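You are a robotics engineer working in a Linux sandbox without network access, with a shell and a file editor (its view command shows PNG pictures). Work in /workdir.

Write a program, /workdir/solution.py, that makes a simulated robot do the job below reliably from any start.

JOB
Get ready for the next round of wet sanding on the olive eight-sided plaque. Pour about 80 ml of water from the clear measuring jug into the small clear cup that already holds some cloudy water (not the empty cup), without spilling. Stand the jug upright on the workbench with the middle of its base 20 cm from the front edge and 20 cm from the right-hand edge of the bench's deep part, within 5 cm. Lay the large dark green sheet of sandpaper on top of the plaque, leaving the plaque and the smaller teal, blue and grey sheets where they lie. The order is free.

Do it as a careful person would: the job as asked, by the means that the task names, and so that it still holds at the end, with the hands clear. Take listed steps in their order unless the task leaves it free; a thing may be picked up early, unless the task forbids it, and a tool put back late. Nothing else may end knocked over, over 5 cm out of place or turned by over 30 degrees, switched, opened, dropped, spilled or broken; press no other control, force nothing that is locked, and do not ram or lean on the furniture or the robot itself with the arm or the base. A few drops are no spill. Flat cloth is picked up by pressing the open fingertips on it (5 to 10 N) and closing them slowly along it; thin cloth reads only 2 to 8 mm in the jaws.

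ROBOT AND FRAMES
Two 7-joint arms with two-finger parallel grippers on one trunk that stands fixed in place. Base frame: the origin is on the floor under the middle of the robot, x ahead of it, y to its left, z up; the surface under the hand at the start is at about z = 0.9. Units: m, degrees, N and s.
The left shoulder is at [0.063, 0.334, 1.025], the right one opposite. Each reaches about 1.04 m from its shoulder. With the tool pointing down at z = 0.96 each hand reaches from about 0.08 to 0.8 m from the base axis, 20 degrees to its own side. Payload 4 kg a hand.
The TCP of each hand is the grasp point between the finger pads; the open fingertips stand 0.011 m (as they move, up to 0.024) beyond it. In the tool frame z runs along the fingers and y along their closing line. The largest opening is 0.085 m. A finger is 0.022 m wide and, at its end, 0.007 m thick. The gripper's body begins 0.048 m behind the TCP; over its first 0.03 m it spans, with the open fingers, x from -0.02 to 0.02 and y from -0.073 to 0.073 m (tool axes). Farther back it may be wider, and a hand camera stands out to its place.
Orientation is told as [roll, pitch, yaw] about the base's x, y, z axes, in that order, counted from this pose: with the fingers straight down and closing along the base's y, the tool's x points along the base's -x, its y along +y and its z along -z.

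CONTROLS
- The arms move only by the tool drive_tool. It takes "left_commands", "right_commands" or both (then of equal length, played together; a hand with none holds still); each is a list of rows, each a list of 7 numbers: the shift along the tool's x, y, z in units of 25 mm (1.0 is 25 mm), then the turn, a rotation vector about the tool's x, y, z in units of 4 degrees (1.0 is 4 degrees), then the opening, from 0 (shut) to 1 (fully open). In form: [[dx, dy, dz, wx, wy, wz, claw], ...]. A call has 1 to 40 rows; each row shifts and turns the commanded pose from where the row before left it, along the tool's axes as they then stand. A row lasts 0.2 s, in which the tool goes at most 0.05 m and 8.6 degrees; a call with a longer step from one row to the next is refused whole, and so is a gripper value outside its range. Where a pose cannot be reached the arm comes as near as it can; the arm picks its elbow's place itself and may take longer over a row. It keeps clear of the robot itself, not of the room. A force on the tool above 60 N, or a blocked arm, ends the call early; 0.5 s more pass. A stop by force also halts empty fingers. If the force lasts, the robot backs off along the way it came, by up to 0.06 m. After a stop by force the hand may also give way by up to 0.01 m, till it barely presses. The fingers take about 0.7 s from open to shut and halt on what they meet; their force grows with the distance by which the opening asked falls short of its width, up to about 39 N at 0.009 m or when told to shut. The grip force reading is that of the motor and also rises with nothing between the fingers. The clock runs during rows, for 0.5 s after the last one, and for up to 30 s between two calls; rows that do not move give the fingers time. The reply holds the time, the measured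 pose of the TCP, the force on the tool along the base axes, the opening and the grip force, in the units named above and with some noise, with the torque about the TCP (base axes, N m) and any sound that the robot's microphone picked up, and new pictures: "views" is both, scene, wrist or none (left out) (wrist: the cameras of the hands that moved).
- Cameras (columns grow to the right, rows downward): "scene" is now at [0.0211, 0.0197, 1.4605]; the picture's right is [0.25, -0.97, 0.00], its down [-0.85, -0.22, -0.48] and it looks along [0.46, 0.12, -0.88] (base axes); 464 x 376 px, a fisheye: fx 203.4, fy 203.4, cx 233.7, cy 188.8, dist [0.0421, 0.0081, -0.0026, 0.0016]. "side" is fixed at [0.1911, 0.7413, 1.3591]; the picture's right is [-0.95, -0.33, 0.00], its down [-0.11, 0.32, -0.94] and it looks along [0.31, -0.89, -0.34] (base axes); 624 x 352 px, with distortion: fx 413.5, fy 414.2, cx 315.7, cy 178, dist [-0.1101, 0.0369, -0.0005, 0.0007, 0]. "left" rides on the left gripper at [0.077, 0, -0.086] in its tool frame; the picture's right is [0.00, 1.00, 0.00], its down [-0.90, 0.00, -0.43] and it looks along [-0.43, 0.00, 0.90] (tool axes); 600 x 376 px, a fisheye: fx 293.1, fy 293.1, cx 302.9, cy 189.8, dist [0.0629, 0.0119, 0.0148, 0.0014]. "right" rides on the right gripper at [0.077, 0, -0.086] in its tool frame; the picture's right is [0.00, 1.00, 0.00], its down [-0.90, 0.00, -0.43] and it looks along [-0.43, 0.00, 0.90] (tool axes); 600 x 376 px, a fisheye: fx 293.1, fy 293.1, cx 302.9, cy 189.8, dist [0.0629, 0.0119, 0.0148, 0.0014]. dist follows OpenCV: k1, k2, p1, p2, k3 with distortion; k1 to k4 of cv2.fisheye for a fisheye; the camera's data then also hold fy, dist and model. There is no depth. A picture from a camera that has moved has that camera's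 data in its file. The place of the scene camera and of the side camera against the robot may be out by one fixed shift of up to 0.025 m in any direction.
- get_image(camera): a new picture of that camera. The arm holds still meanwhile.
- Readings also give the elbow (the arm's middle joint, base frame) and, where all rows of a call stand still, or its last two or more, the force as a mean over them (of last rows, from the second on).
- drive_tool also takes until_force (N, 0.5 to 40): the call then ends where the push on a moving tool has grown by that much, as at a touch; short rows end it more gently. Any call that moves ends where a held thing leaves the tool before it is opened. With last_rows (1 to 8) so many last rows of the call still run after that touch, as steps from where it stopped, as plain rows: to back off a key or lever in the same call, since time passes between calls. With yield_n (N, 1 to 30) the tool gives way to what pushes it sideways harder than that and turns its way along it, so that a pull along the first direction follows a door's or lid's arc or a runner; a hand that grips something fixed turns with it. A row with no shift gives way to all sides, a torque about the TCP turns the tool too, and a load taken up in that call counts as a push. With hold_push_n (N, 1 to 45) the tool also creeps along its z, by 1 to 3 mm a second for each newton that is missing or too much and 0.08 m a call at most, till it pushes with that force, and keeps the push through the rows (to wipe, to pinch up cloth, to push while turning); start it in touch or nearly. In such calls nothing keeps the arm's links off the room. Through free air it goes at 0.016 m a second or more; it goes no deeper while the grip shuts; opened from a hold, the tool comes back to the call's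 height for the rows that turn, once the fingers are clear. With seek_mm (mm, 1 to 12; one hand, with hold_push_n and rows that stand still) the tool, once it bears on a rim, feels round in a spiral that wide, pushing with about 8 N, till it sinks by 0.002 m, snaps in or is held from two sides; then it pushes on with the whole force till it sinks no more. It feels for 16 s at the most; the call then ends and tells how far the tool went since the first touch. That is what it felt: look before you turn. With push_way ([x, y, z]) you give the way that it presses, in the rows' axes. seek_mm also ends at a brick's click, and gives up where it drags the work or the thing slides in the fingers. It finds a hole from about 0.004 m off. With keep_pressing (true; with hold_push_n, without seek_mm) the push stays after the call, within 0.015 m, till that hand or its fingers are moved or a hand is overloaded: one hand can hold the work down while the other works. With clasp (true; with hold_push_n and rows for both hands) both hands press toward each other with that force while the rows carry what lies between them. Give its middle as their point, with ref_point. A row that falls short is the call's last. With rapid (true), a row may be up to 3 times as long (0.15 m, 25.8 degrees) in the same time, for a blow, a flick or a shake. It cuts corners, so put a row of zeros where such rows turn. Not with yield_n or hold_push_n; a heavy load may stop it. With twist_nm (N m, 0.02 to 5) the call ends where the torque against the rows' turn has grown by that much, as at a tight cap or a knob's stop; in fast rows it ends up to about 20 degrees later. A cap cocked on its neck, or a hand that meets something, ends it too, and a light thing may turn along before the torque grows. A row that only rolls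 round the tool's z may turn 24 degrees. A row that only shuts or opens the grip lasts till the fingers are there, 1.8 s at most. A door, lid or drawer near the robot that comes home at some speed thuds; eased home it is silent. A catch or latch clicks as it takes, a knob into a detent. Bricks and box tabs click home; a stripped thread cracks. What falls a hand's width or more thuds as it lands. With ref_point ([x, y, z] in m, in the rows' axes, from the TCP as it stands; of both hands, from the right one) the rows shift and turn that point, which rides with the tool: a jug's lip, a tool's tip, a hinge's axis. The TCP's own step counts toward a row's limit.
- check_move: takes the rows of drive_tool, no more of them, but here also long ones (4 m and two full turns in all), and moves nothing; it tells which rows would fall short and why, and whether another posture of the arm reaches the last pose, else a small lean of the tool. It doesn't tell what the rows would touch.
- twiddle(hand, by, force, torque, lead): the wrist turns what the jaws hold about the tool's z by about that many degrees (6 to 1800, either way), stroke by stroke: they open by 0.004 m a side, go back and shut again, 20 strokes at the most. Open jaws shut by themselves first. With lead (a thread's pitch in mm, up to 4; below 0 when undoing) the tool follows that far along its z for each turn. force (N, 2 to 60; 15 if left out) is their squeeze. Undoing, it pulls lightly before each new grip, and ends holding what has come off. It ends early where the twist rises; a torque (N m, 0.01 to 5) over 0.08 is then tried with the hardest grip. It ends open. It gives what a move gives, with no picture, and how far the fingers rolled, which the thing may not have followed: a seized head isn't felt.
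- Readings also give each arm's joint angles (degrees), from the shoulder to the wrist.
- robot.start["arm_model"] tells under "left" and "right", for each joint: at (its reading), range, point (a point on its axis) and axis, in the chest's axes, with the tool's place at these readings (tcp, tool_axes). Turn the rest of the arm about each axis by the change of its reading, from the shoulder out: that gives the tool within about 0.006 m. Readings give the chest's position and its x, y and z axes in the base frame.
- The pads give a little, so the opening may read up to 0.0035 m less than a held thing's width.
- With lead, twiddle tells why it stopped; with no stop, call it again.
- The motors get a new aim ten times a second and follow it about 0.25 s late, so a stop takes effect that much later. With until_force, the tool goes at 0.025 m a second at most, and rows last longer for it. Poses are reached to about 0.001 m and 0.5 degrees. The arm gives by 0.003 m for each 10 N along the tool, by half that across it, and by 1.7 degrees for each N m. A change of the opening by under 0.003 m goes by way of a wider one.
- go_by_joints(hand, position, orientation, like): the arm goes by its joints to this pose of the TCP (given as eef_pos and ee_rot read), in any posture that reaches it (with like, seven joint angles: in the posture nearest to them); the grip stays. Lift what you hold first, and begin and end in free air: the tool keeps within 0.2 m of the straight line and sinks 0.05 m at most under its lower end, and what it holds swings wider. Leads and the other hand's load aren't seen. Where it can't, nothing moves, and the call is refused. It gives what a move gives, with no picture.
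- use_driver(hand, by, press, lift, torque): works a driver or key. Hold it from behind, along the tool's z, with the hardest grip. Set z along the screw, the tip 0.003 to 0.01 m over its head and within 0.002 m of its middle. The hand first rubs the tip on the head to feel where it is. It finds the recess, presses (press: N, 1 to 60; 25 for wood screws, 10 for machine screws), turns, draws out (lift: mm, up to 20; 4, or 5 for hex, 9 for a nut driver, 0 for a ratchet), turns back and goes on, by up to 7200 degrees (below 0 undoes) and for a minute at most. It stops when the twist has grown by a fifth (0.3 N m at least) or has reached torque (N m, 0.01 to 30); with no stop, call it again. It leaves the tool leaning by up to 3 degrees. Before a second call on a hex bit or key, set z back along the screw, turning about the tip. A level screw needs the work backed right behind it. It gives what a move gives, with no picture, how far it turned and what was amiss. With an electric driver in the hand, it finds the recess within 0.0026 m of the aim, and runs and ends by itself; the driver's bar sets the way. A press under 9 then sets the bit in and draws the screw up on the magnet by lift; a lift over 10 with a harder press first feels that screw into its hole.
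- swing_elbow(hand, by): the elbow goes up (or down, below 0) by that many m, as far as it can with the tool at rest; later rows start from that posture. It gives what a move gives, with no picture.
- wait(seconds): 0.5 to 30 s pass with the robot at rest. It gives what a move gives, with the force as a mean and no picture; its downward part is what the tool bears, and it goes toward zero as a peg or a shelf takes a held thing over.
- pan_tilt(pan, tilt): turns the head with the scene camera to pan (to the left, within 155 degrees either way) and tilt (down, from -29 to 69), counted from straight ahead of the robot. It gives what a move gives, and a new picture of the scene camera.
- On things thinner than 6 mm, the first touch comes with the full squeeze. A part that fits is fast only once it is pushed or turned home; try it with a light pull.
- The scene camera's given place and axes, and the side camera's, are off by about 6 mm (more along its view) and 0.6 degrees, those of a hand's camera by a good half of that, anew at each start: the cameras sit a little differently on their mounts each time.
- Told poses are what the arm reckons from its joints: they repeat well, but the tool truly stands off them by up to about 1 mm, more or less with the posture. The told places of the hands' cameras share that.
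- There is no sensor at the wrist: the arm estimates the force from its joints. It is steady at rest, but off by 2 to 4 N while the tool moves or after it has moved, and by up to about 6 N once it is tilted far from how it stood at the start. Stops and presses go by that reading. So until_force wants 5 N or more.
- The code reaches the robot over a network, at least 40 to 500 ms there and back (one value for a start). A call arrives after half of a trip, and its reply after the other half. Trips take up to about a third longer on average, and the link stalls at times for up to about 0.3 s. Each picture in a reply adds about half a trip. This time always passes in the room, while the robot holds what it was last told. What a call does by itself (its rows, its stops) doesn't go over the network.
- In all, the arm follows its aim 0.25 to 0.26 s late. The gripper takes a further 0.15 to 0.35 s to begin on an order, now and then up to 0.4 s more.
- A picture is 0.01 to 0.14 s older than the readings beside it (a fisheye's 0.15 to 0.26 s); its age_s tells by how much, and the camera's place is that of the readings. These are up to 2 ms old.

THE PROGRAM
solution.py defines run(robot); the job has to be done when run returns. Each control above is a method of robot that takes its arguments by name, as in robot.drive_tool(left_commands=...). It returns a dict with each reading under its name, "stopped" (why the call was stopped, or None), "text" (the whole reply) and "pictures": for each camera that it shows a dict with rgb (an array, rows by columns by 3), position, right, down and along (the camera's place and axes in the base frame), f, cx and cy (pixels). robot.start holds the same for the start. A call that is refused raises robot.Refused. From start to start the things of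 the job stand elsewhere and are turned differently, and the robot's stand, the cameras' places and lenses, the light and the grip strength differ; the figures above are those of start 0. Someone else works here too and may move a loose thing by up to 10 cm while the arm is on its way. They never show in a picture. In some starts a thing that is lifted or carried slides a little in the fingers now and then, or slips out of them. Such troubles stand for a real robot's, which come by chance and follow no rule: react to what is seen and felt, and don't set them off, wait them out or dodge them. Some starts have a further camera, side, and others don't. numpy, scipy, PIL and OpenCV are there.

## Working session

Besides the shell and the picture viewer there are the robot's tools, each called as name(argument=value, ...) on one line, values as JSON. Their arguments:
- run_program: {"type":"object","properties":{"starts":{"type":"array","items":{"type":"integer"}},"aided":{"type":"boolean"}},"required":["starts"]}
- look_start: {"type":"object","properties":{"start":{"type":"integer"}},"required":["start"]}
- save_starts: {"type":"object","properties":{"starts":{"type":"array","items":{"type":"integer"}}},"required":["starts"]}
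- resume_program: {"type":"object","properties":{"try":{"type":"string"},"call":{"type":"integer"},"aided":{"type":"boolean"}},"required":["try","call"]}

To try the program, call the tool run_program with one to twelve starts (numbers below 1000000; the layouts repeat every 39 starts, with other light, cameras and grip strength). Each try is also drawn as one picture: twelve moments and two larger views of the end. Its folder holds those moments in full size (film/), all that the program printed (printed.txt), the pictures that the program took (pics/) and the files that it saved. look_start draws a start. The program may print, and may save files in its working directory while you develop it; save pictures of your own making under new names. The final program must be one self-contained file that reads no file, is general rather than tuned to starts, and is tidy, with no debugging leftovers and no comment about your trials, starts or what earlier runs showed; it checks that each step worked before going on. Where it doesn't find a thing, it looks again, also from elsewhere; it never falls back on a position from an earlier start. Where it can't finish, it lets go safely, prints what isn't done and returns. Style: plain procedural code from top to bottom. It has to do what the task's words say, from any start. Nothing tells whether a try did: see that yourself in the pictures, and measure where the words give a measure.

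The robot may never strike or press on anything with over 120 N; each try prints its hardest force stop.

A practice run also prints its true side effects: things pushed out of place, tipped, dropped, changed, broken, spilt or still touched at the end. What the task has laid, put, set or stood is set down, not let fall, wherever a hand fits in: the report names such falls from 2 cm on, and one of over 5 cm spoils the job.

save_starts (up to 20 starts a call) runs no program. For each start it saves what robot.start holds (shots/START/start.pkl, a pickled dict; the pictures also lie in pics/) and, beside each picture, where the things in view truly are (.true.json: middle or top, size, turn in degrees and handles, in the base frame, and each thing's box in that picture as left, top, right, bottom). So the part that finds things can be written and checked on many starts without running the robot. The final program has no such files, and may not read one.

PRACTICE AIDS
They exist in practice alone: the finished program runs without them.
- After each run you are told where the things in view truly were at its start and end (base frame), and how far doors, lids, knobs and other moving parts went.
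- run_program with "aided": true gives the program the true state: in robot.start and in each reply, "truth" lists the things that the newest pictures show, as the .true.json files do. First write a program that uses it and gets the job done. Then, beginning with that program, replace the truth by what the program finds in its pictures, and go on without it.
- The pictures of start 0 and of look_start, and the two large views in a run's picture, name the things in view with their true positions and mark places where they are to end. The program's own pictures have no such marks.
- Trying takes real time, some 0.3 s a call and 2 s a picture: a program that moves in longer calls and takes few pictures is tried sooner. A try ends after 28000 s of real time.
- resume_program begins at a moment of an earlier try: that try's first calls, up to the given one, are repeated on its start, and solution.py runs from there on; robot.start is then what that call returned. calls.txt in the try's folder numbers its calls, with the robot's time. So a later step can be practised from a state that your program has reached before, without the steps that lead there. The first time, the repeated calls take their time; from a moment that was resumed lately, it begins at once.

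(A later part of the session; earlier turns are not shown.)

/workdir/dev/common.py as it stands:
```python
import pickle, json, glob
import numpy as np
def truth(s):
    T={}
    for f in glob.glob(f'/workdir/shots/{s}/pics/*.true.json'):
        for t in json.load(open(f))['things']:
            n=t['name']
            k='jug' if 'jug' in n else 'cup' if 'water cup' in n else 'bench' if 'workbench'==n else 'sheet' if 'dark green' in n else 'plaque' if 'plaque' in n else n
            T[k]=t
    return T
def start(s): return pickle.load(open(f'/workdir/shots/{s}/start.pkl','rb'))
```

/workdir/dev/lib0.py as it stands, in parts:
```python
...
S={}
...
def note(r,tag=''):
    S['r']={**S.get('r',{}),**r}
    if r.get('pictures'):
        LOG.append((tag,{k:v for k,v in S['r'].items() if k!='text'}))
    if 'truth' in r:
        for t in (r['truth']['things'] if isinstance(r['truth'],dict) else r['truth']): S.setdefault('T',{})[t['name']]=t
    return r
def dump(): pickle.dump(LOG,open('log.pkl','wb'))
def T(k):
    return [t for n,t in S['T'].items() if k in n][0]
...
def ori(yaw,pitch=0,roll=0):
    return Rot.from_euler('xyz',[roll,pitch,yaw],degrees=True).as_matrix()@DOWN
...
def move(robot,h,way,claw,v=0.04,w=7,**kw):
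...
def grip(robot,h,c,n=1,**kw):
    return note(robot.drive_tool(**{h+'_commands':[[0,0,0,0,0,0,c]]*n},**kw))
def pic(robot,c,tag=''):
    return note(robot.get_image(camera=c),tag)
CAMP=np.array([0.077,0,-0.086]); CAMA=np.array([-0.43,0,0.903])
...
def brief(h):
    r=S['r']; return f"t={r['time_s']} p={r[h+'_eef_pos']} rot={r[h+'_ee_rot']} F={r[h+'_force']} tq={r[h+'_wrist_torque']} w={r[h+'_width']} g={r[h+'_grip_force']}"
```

View /workdir/runs/004_start0/film.png

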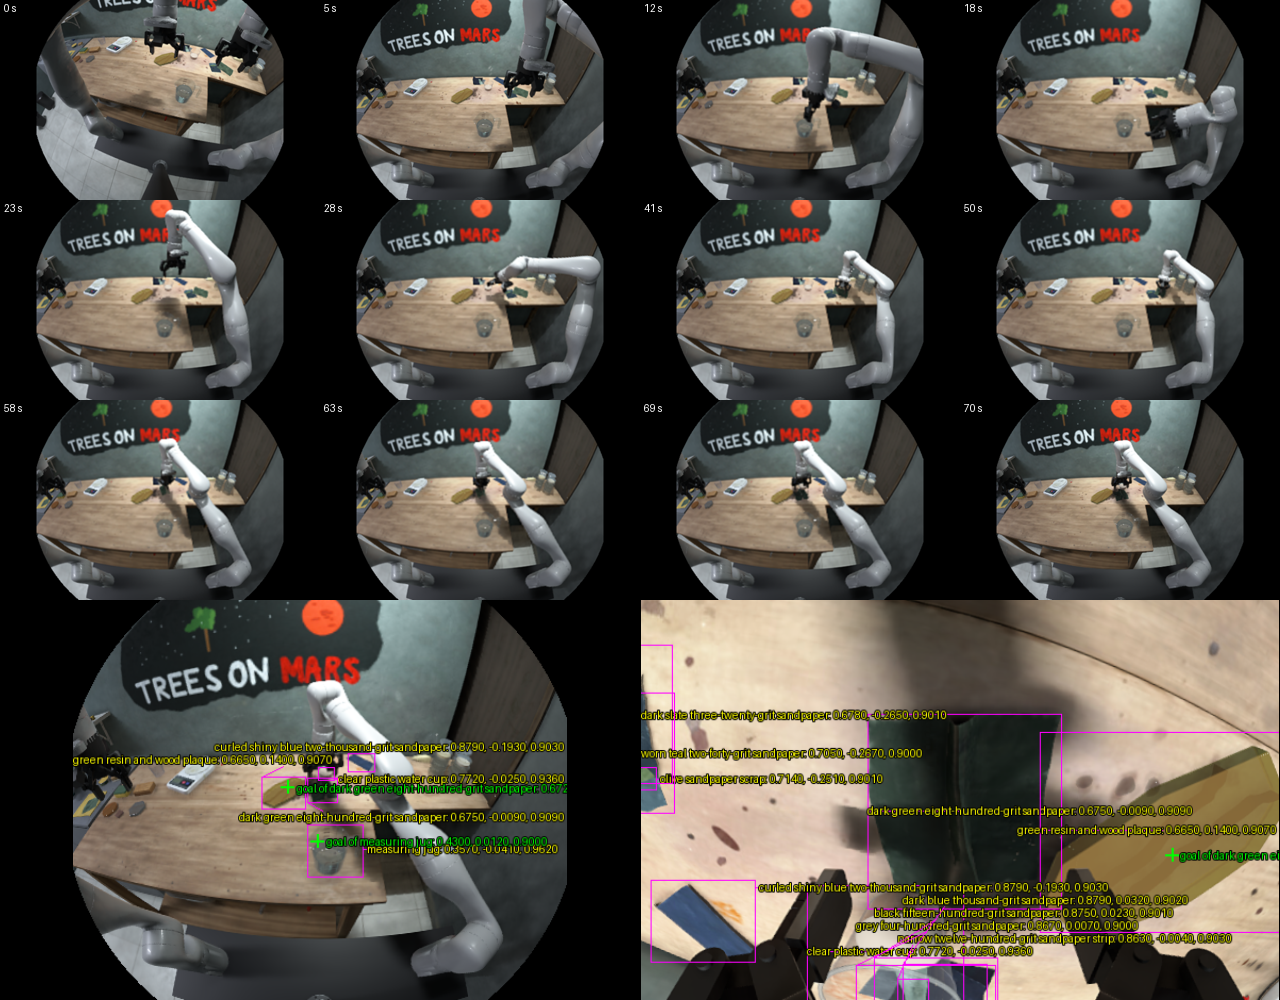

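```bash
cd /workdir; cat >> dev/common.py <<'E'
import cv2
def mont(ims,cols,sz=None,labels=None):
    if sz: ims=[cv2.resize(i,sz,interpolation=cv2.INTER_CUBIC if sz[0]>i.shape[1] else cv2.INTER_AREA) for i in ims]
    ims=[np.ascontiguousarray(i).copy() for i in ims]
    if labels:
        for i,l in zip(ims,labels): cv2.putText(i,str(l),(4,16),0,0.5,(0,0,0),3); cv2.putText(i,str(l),(4,16),0,0.5,(0,255,255),1)
    while len(ims)%cols: ims.append(np.zeros_like(ims[0]))
    return np.vstack([np.hstack(ims[i:i+cols]) for i in range(0,len(ims),cols)])
def log(run): return pickle.load(open(glob.glob(f'/workdir/runs/{run}*/log.pkl')[0],'rb'))
def tr(r,k):
    l=[t for t in r['truth'] if k in t['name']]
    return l[0] if l else None
E
cat > /tmp/t.py <<'E'
import sys; sys.path.insert(0,'/workdir/dev')
from common import *
L=log('004')
P=[]
for tag,r in L[1:]:
    c=tr(r,'water cup')
    print(tag,r['time_s'],list(r['pictures']),c and c['centre'],r['right_eef_pos'])
    for k,p in r['pictures'].items(): P.append((tag,p['rgb'][:,:,::-1]))
J=[p for p in P if p[0].startswith('jug')]
cv2.imwrite('/tmp/a.png',mont([p[1] for p in J[:7] if p is not J[1]],2,(900,564)))
J=[p for p in P if not p[0].startswith('jug') and p[0]!='head']
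cv2.imwrite('/tmp/b.png',mont([p[1] for p in J],3,(600,376),[p[0] for p in J]))
E
python3 /tmp/t.py
```

```text
far 3.5 ['left'] [0.754, -0.068, 0.936] [0.3408, -0.16, 1.2114]
head 5.0 ['scene'] [0.754, -0.068, 0.936] [0.3408, -0.1598, 1.2114]
jug0_64.5 6.6 ['right'] [0.754, -0.068, 0.936] [0.3261, -0.0405, 1.1019]
jug0_90 8.1 ['right'] [0.754, -0.068, 0.936] [0.39, -0.0415, 1.1019]
jug0_90 9.2 ['right'] [0.754, -0.068, 0.936] [0.3891, -0.0409, 1.0501]
jug60_64.5 12.2 ['right'] [0.754, -0.068, 0.936] [0.3446, -0.0641, 1.0937]
jug98_45 14.5 ['right'] [0.754, -0.068, 0.936] [0.3673, -0.1152, 1.0831]
jug98_25 15.8 ['right'] [0.754, -0.068, 0.936] [0.3735, -0.1615, 1.0554]
jug60_25 17.7 ['right'] [0.754, -0.068, 0.936] [0.2963, -0.1458, 1.0547]
jug60_64 19.6 ['right'] [0.754, -0.068, 0.936] [0.3306, -0.0881, 1.1468]
cup0_64.5 22.9 ['right'] [0.754, -0.068, 0.936] [0.5858, -0.0744, 1.1485]
cup0_64.5 24.9 ['right'] [0.754, -0.068, 0.936] [0.6101, -0.0734, 1.1289]
cup30_40 26.9 ['right'] [0.754, -0.068, 0.936] [0.7125, -0.0926, 1.0185]
cup30_25 28.3 ['right'] [0.754, -0.068, 0.936] [0.6955, -0.1014, 1.0028]
cup30_64 31.0 ['right'] [0.754, -0.068, 0.936] [0.7044, -0.0969, 1.0837]
sheet0_64.5 33.1 ['right'] [0.754, -0.068, 0.936] [0.6669, -0.3485, 1.0872]
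sheet0_40 34.9 ['right'] [0.754, -0.068, 0.936] [0.6561, -0.3457, 0.9975]
sheet-28_70 37.1 ['right'] [0.754, -0.068, 0.936] [0.717, -0.3472, 0.9957]
touch 41.5 ['right'] [0.754, -0.068, 0.936] [0.7191, -0.3474, 0.9203]
pinch 50.2 ['right'] [0.754, -0.068, 0.936] [0.7201, -0.348, 0.9255]
pinch 50.2 ['side'] [0.754, -0.068, 0.936] [0.7201, -0.348, 0.9255]
lift 53.0 ['right'] [0.754, -0.068, 0.936] [0.7186, -0.3469, 1.0404]
lift 53.0 ['side'] [0.754, -0.068, 0.936] [0.7186, -0.3469, 1.0404]
laid 70.1 ['right'] [0.772, -0.025, 0.936] [0.6757, -0.0121, 0.9793]
laid 70.1 ['side'] [0.772, -0.025, 0.936] [0.6757, -0.0121, 0.9793]
```

View /tmp/a.png

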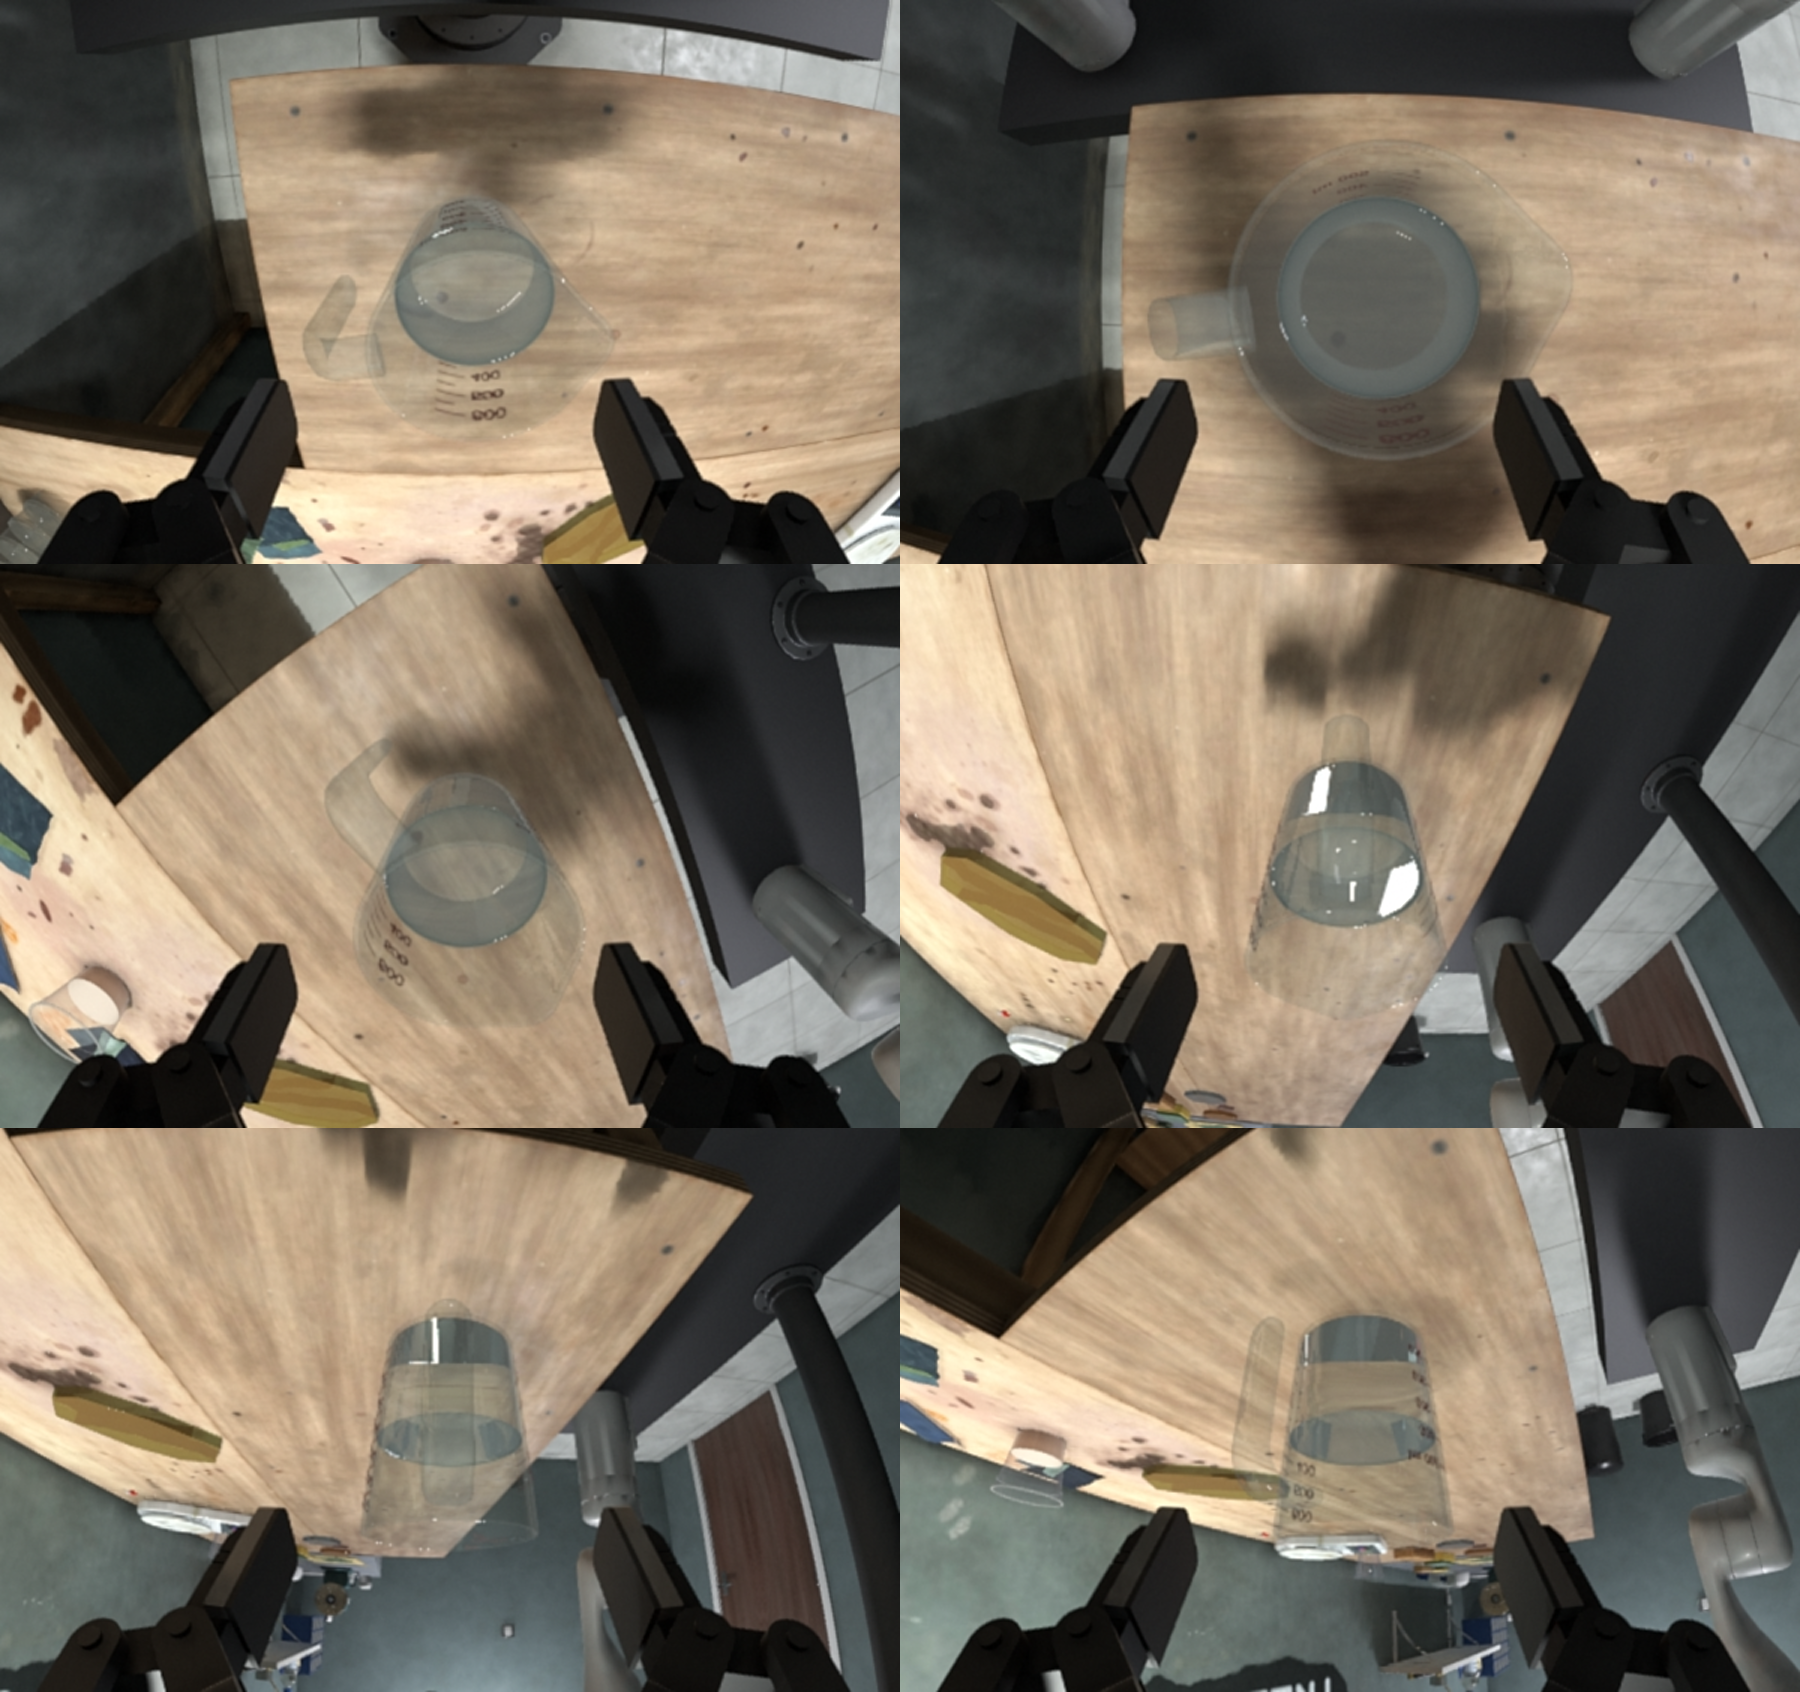

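View /tmp/b.png

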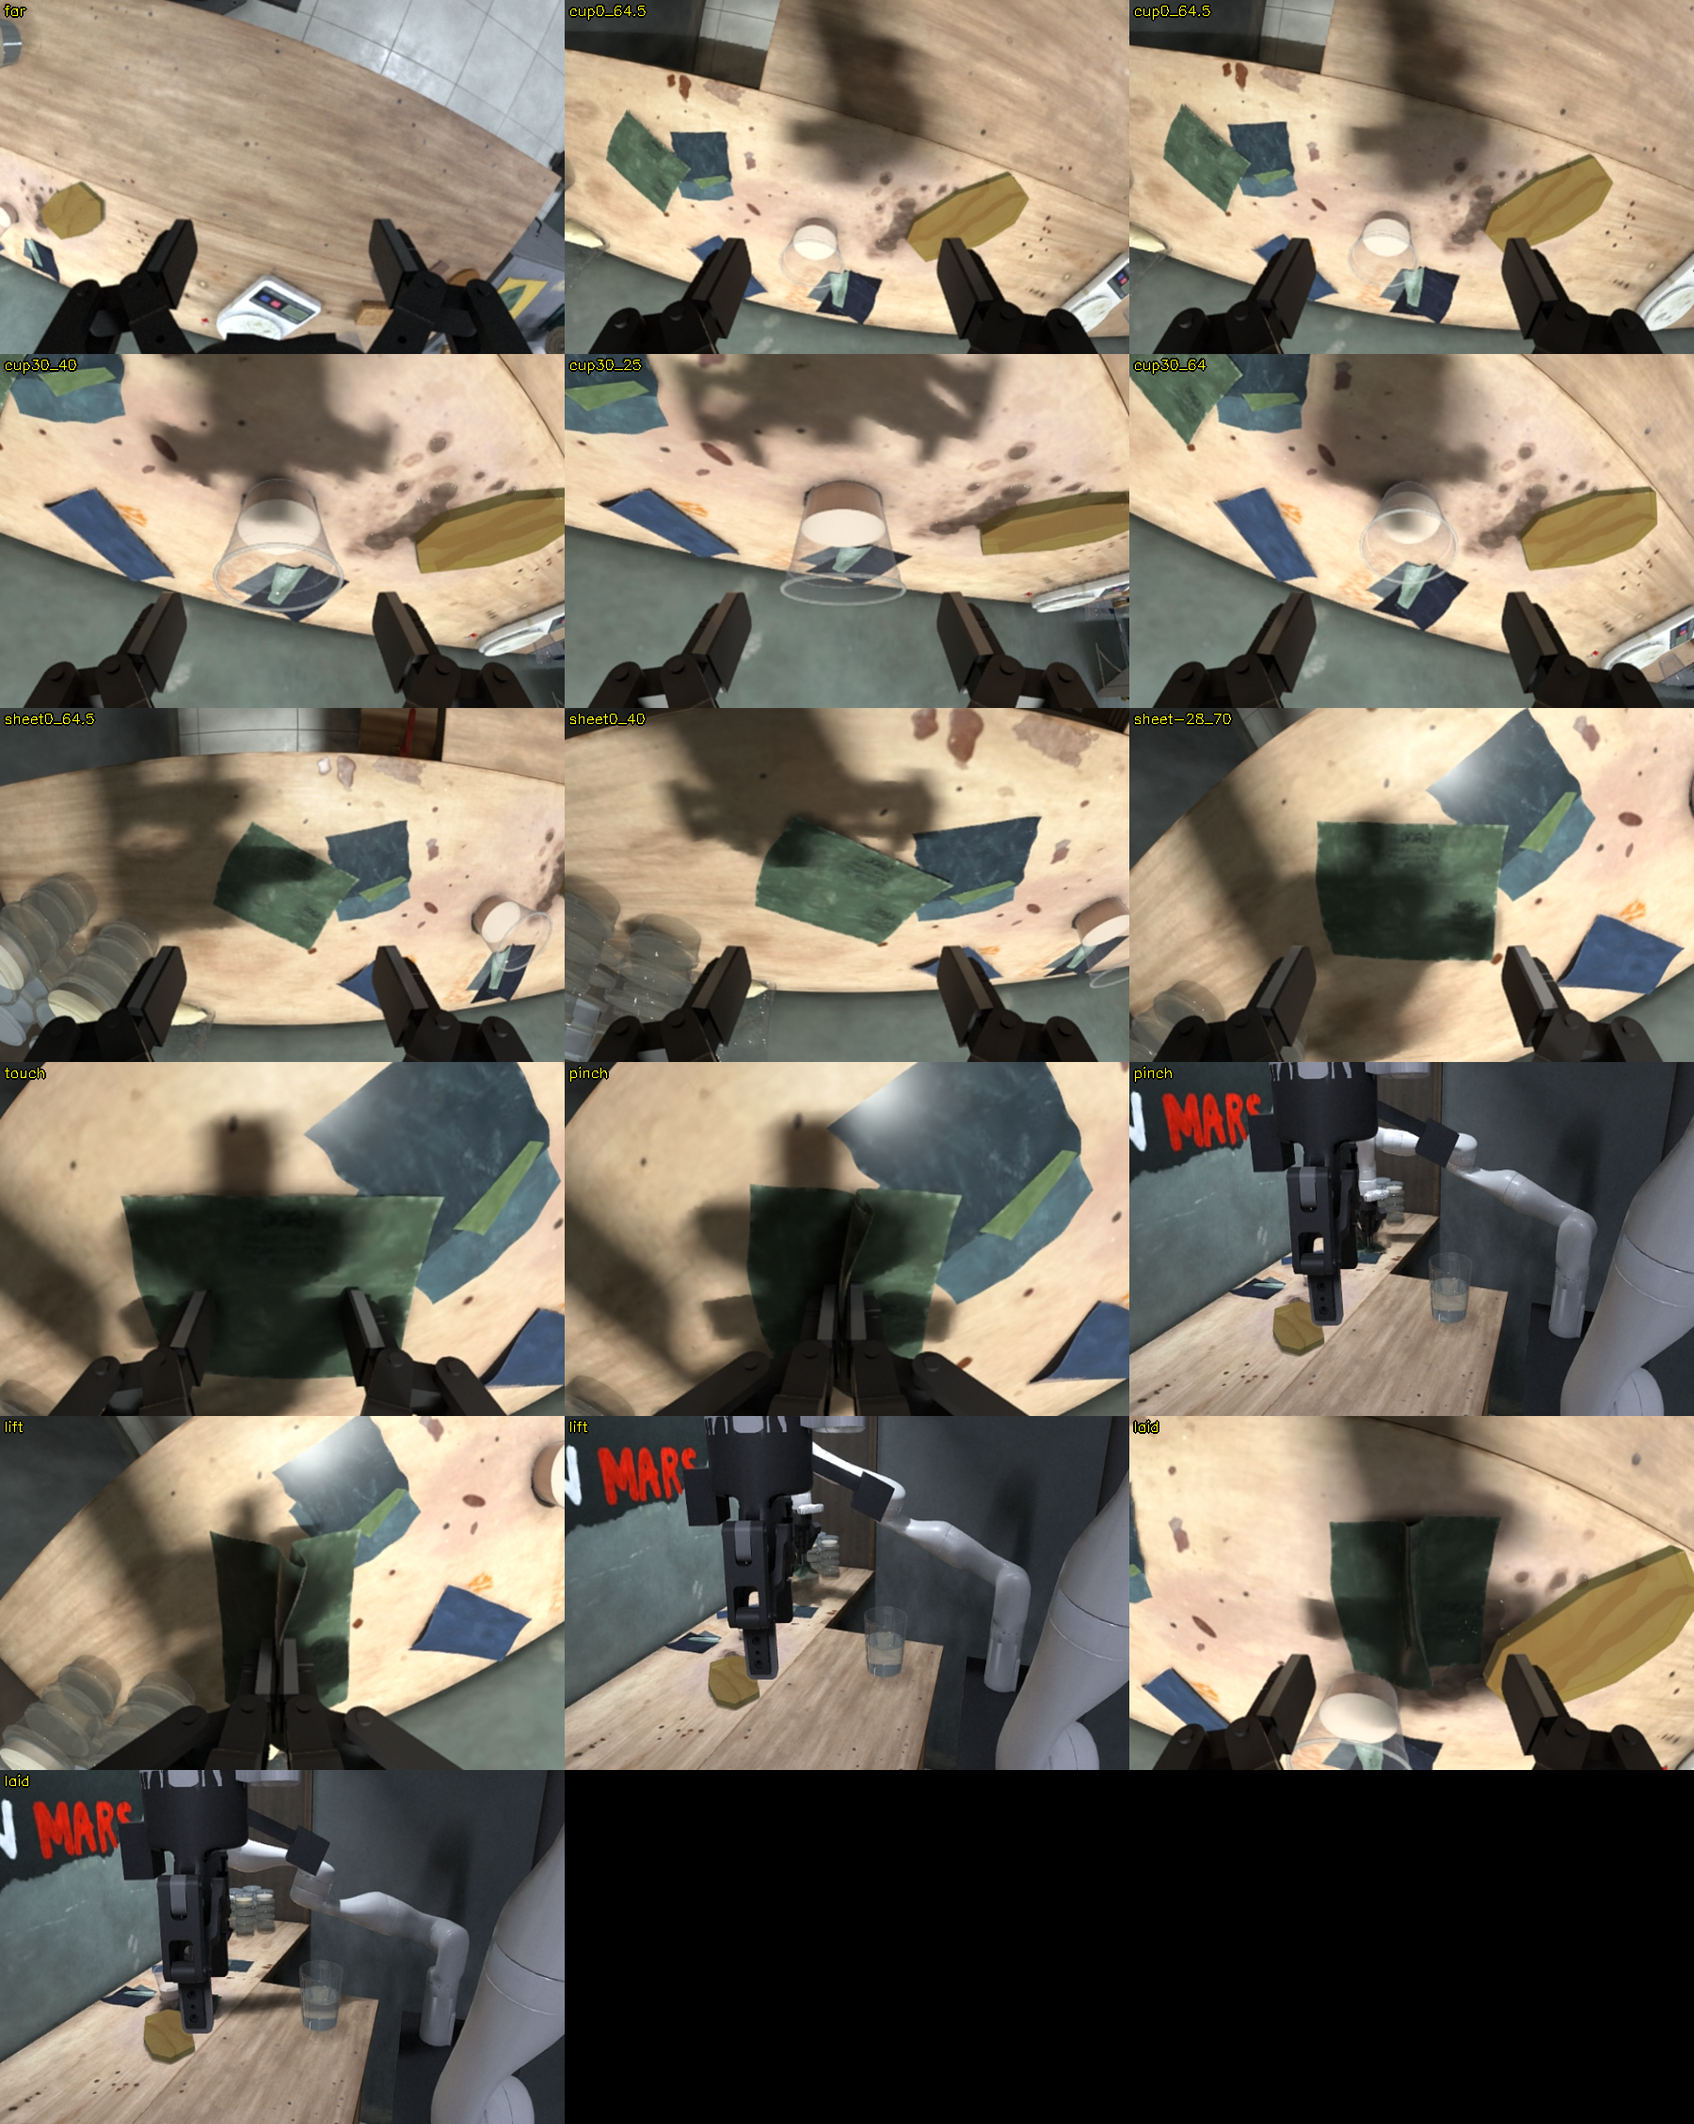

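```bash
cd /workdir; cat >> dev/common.py <<'E'
from scipy.spatial.transform import Rotation as Rot
def project(p,X):
    X=np.asarray(X,float)-p['position']
    x,y,z=X@p['right'],X@p['down'],X@p['along']
    k=p['dist']
    if p['model']=='fisheye':
        r=np.hypot(x,y)+1e-12; t=np.arctan2(r,z); t2=t*t
        s=t*(1+t2*(k[0]+t2*(k[1]+t2*(k[2]+t2*k[3]))))/r
    else:
        r2=(x*x+y*y)/z**2; s=(1+k[0]*r2+k[1]*r2*r2)/z
    return np.stack([p['cx']+p['f']*x*s,p['cy']+p['fy']*y*s],-1)
def rays(p,uv):
    uv=np.asarray(uv,float)
    x,y=(uv[...,0]-p['cx'])/p['f'],(uv[...,1]-p['cy'])/p['fy']; k=p['dist']
    rd=np.hypot(x,y)+1e-12; T=np.linspace(0,1.6,400); t=np.interp(rd,T*(1+k[0]*T**2+k[1]*T**4+k[2]*T**6+k[3]*T**8),T)
    s=np.sin(t)/rd
    return (x*s)[...,None]*p['right']+(y*s)[...,None]*p['down']+np.cos(t)[...,None]*p['along']
def hit(p,uv,z):
    d=rays(p,uv); return p['position']+d*((z-p['position'][2])/d[...,2])[...,None]
def adjust(p,c):
    A=np.stack([p['right'],p['down'],p['along']],1); B=A@Rot.from_rotvec(c[3:]).as_matrix()
    return {**p,'position':p['position']+A@c[:3],'right':B[:,0],'down':B[:,1],'along':B[:,2]}
def warp(p,X,img=None):
    uv=project(p,X).astype(np.float32)
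    return cv2.remap(p['rgb'] if img is None else img,uv[...,0],uv[...,1],cv2.INTER_CUBIC)
def grid(x0,x1,y0,y1,z,res):
    x,y=np.meshgrid(np.arange(x1,x0,-res),np.arange(y1,y0,-res),indexing='ij')
    return np.stack([x,y,np.full_like(x,z)],-1)
def calib(P):
    from scipy.optimize import least_squares
    G=grid(0.2,1.0,-0.6,0.6,0.9,0.001); sift=cv2.SIFT_create(contrastThreshold=0.015); F=[]
    for p in P:
        g=cv2.cvtColor(warp(p,G),cv2.COLOR_RGB2GRAY); k,d=sift.detectAndCompute(g,cv2.erode((g>50).astype(np.uint8),np.ones((5,5))))
        X=np.array([[1.0-a.pt[1]*0.001,0.6-a.pt[0]*0.001,0.9] for a in k]); F.append((X,d))
    M=[]
    for i in range(len(P)):
        for j in range(i):
            m=cv2.BFMatcher(crossCheck=True).match(F[i][1],F[j][1])
            a=F[i][0][[x.queryIdx for x in m]]; b=F[j][0][[x.trainIdx for x in m]]
            ok=(np.linalg.norm(a-b,axis=1)<0.012)&(np.linalg.norm(a-P[i]['position'],axis=1)<0.45)&(np.linalg.norm(a-P[j]['position'],axis=1)<0.45)
            if ok.sum()>5: M.append((i,j,project(P[i],a[ok]),project(P[j],b[ok])))
    def res(c):
        Q=[adjust(p,c) for p in P]
        return np.concatenate([(hit(Q[i],a,0.9)-hit(Q[j],b,0.9))[:,:2].ravel()*1000 for i,j,a,b in M]+[c[:3]/0.004,c[3:]/0.008])
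    r=least_squares(res,np.zeros(6),loss='cauchy',f_scale=0.7,x_scale=0.003)
    print('calib n',len(r.fun)//2,'med',np.median(abs(res(np.zeros(6)))).round(2),np.median(abs(r.fun)).round(2),(r.x[:3]*1000).round(1),np.degrees(r.x[3:]).round(2))
    return r.x
E
cat > /tmp/t.py <<'E'
import sys; sys.path.insert(0,'/workdir/dev')
from common import *
L=log('004')
P=[(t,r['pictures']['right']) for t,r in L if 'right' in r['pictures']]
c=calib([p for t,p in P[:17]]); np.save('/tmp/c004.npy',c)
J=[adjust(p,c) for t,p in P if t.startswith('jug')]
u=np.array([np.cos(np.radians(-82)),np.sin(np.radians(-82)),0]); v=np.array([-u[1],u[0],0]); w=np.array([0,0,1.]); o=np.array([0.357,-0.041,0.9])-0.014*u
def plane(o,a,b,A,B,res=0.00033):
    x,y=np.meshgrid(np.arange(A[0],A[1],res),np.arange(B[1],B[0],-res)); return o+x[...,None]*a+y[...,None]*b
def show(p,o,a,b,A,B,chroma=False):
    im=warp(p,plane(o,a,b,A,B))[:,:,::-1].astype(float)
    im=np.clip((im-np.median(im,axis=(0,1)))*2.2+128,0,255).astype(np.uint8).copy()
    for x in np.arange(np.ceil(A[0]*100),A[1]*100):
        for y in np.arange(np.ceil(B[0]*100),B[1]*100):
            cv2.circle(im,(int((x/100-A[0])/0.00033),int((B[1]-y/100)/0.00033)),2 if x%5==0 and y%5==0 else 1,(0,0,255),-1)
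    return im
A=(-0.07,0.1)
ims=[show(J[2],o+0.125*w,u,v,A,(-0.07,0.07)),show(J[2],o+0.11*w,u,v,A,(-0.07,0.07)),show(J[0],o,u,w,A,(-0.005,0.135)),show(J[6],o,u,w,A,(-0.005,0.135)),show(J[5],o,v,w,(-0.085,0.085),(-0.005,0.135)),show(J[5],o+0.082*u,v,w,(-0.085,0.085),(-0.005,0.135))]
cv2.imwrite('/tmp/a.png',mont(ims,3,(515,424)))
def chroma(p):
    f=np.log(cv2.GaussianBlur(p['rgb'].astype(np.float32),(0,0),0.8)+4)
    return cv2.applyColorMap(np.clip((f[...,0]-f[...,1]+0.1)/0.4*255,0,255).astype(np.uint8),cv2.COLORMAP_TURBO)
cv2.imwrite('/tmp/b.png',mont([chroma(p) for p in (J[0],J[1],P[9][1],P[12][1],start(29)['pictures']['left'],start(33)['pictures']['left'])],3,(500,313)))
E
python3 /tmp/t.py
```

```text
calib n 3518 med 2.99 0.93 [ 1.9 -6.7  3.5] [0.11 0.12 0.44]
```

View /tmp/a.png

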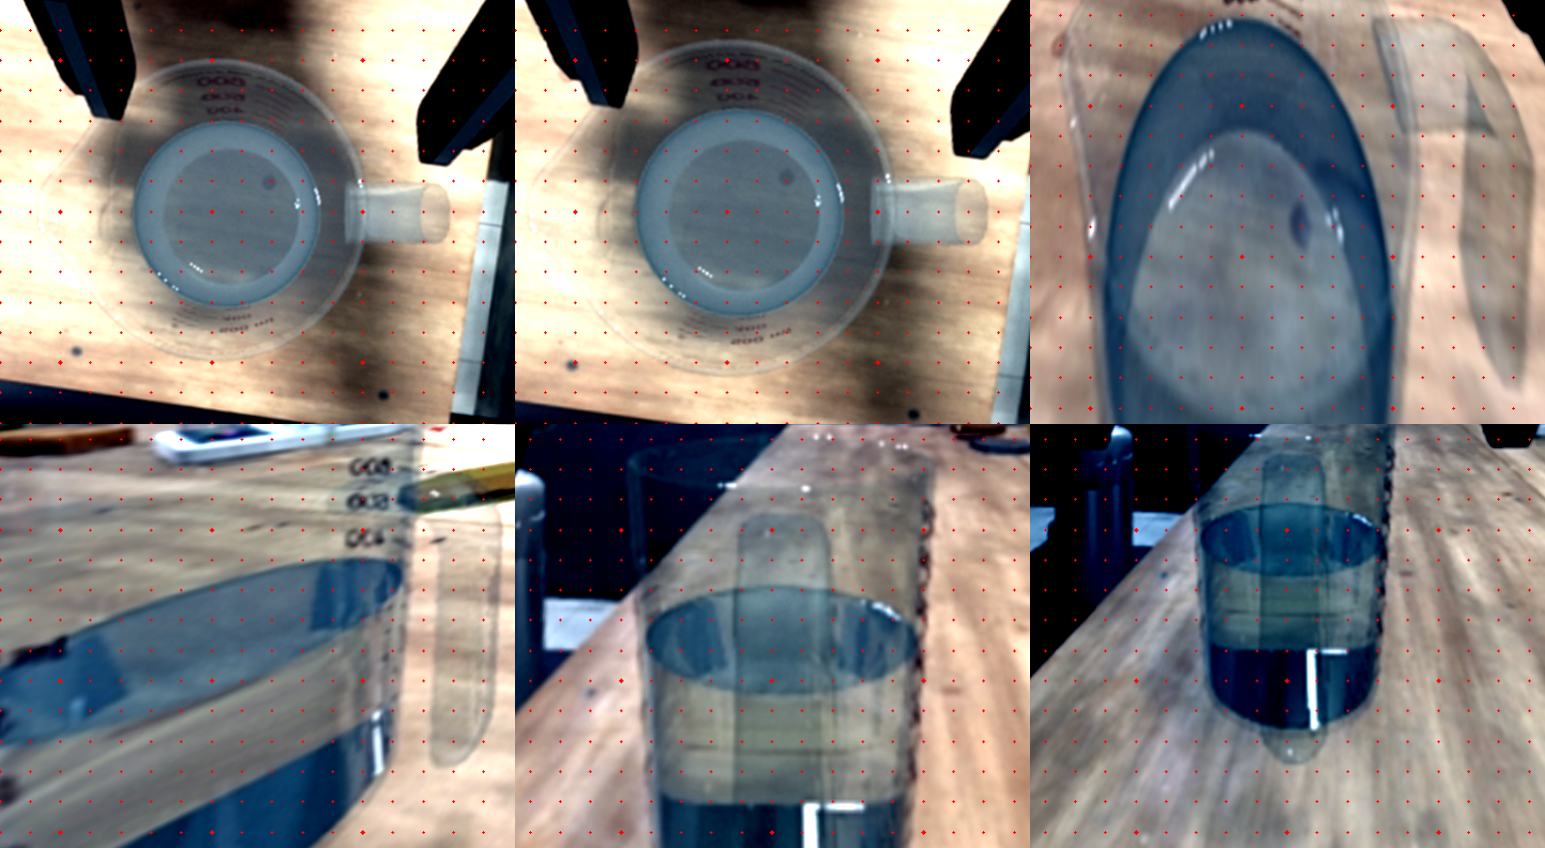

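View /tmp/b.png

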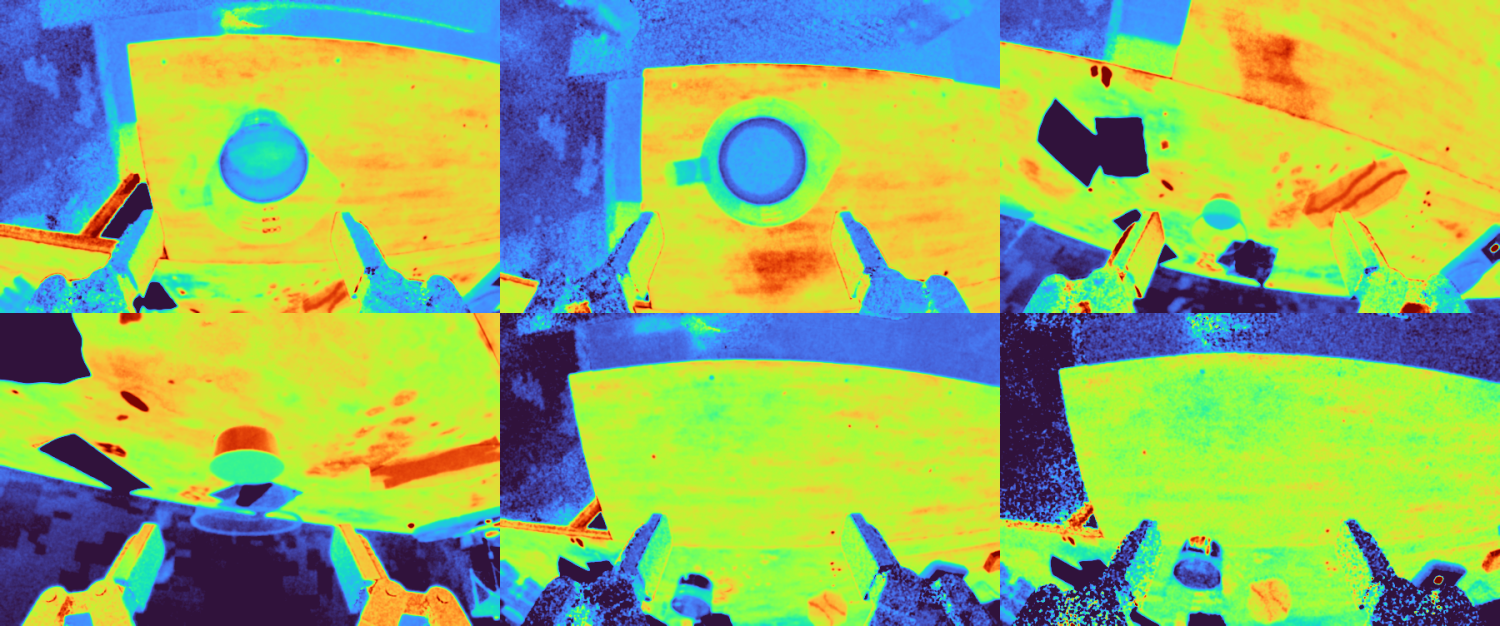

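```bash
cd /workdir; cat >> dev/lib0.py <<'E'
UP=np.array([0,0,1.])
def unit(a): return np.array([np.cos(np.radians(a)),np.sin(np.radians(a)),0])
def hand(az,p,roll=0):
    c,s=np.cos(np.radians(p)),np.sin(np.radians(p))
    z=c*unit(az)-s*UP; x=s*unit(az)+c*UP
    return np.stack([x,np.cross(z,x),z],1)@Rot.from_euler('z',roll,degrees=True).as_matrix()
def view2(target,az,el,dist):
    R=hand(az,el-25.5)
    return np.array(target)-dist*(R@CAMA)-R@CAMP,R
def spic(robot,c,tag=''):
    note(robot.wait(seconds=0.5)); return pic(robot,c,tag)
def jugpose():
    t=T('jug'); c=np.array(t['centre']); h=np.array(t['handles'][0])
    p=c-0.014*unit(t['yaw']); p[2]=0.9
    return p,t['yaw']
def rz(a): return Rot.from_euler('z',a,degrees=True).as_matrix()
def jt():
    t=T('jug'); return {k:v for k,v in t.items() if k not in('name','size')}
def joints(h): return S['r'][h+'_joint angles'],S['r'][h+'_elbow']
E
cat > dev/e2.py <<'E'
def run(robot):
    note(robot.start,'start')
    try:
        move(robot,'left',[([0.36,0.4,1.2],ori(-90)),([0.42,0.42,1.2],hand(-30,65))],1); print(joints('left'))
        spic(robot,'left','L')
        move(robot,'right',[([0.36,-0.2,1.2],ori(-90)),([0.42,-0.15,1.2],hand(30,65))],1); print(joints('right'))
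        spic(robot,'right','R')
        note(robot.pan_tilt(pan=0,tilt=42))
        j,yaw=jugpose()
        move(robot,'right',[view2(j+0.06*UP,45,90,0.25)],1); spic(robot,'right','jug'); print(joints('right'))
        R=hand(yaw+180,90); g=j+0.0485*unit(yaw+90)+0.118*UP
        move(robot,'right',[(g+0.06*UP,R)],0.4)
        move(robot,'right',[(g,R)],0.4,v=0.015); spic(robot,'right','rim')
        grip(robot,'right',0); print(brief('right')); print(jt())
        move(robot,'right',[(g+0.03*UP,R)],0,v=0.008); spic(robot,'right','rimlift'); print(brief('right')); print(jt())
        print(note(robot.wait(seconds=3))['text']); pic(robot,'side','rimlift'); print(jt())
        goal=np.array([0.43,0.012,0.9]); Q=rz(-20)
        g2=goal+Q@(g-j)
        move(robot,'right',[(g2+0.03*UP,Q@R)],0,v=0.015,w=4); spic(robot,'right','rimmoved'); print(jt())
        move(robot,'right',[(g2-0.01*UP,Q@R)],0,v=0.003,until_force=7); print(brief('right'))
        grip(robot,'right',0.4); 
        move(robot,'right',[(g2+0.08*UP,Q@R)],0.4,v=0.015); spic(robot,'right','set'); print(jt())
        j,yaw=jugpose()
        R=hand(yaw+180,10); g=j+0.087*unit(yaw)+0.075*UP
        pre=g-0.05*R[:,2]
        move(robot,'right',[(pre+0.1*UP,hand(yaw+180,45)),(pre,R)],0.7); spic(robot,'right','pre'); print(joints('right'))
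        move(robot,'right',[(g,R)],0.7,v=0.015)
        grip(robot,'right',0); print(brief('right')); spic(robot,'right','held'); print(jt())
        r=note(robot.wait(seconds=2)); print(r['right_mean force'],r['right_wrist_torque'])
        move(robot,'right',[(g+0.04*UP,R)],0,v=0.008); spic(robot,'right','lifted'); print(brief('right')); print(jt())
        r=note(robot.wait(seconds=10)); print(r['right_mean force'],r['right_wrist_torque']); pic(robot,'side','lifted'); print(jt())
        lip=R.T@(j-0.06*unit(yaw)+0.125*UP-g)
        c=np.array(T('water cup')['centre']); c[2]=0.9
        move(robot,'left',[view2(c+0.05*UP,-62,38,0.27)],1); spic(robot,'left','obs'); print(joints('left'))
        c=np.array(T('water cup')['centre']); c[2]=0.9; print(c)
        az=35
        def at(tilt,h,back=0.012):
            Q=hand(az,10+tilt); return c-back*unit(az)+h*UP-Q@lip,Q
        move(robot,'right',[at(0,0.165,0.05)],0,v=0.015,w=3); print(joints('right'))
        spic(robot,'left','p0'); pic(robot,'right','p0'); print(jt())
        move(robot,'right',[at(15,0.14,0.03),at(30,0.115),at(36,0.105)],0,v=0.01,w=2)
        for t in range(36,54,2):
            move(robot,'right',[at(t,0.105-(t-36)*0.001)],0,w=0.5)
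            r=note(robot.wait(seconds=1.5)); pic(robot,'left',f'p{t}'); print(t,r['right_mean force'],brief('right'),jt(),[l for l in r['text'].split('\n') if ':' not in l or 'sound' in l])
        pic(robot,'right','pend'); print(joints('right'))
        move(robot,'right',[at(36,0.105),at(30,0.115),at(15,0.14,0.03),at(0,0.165,0.05)],0,v=0.01,w=2)
        spic(robot,'left','after'); print(jt(),T('water cup'))
        move(robot,'right',[(g+0.04*UP,R)],0,v=0.015,w=3)
        move(robot,'right',[(g-0.01*UP,R)],0,v=0.003,until_force=7); print(brief('right'))
        grip(robot,'right',0.7)
        move(robot,'right',[(pre,R)],0.7,v=0.015); spic(robot,'right','post'); print(jt())
    finally: dump()
E
cat dev/lib0.py dev/e2.py > solution.py
```

```text
(no output)
```

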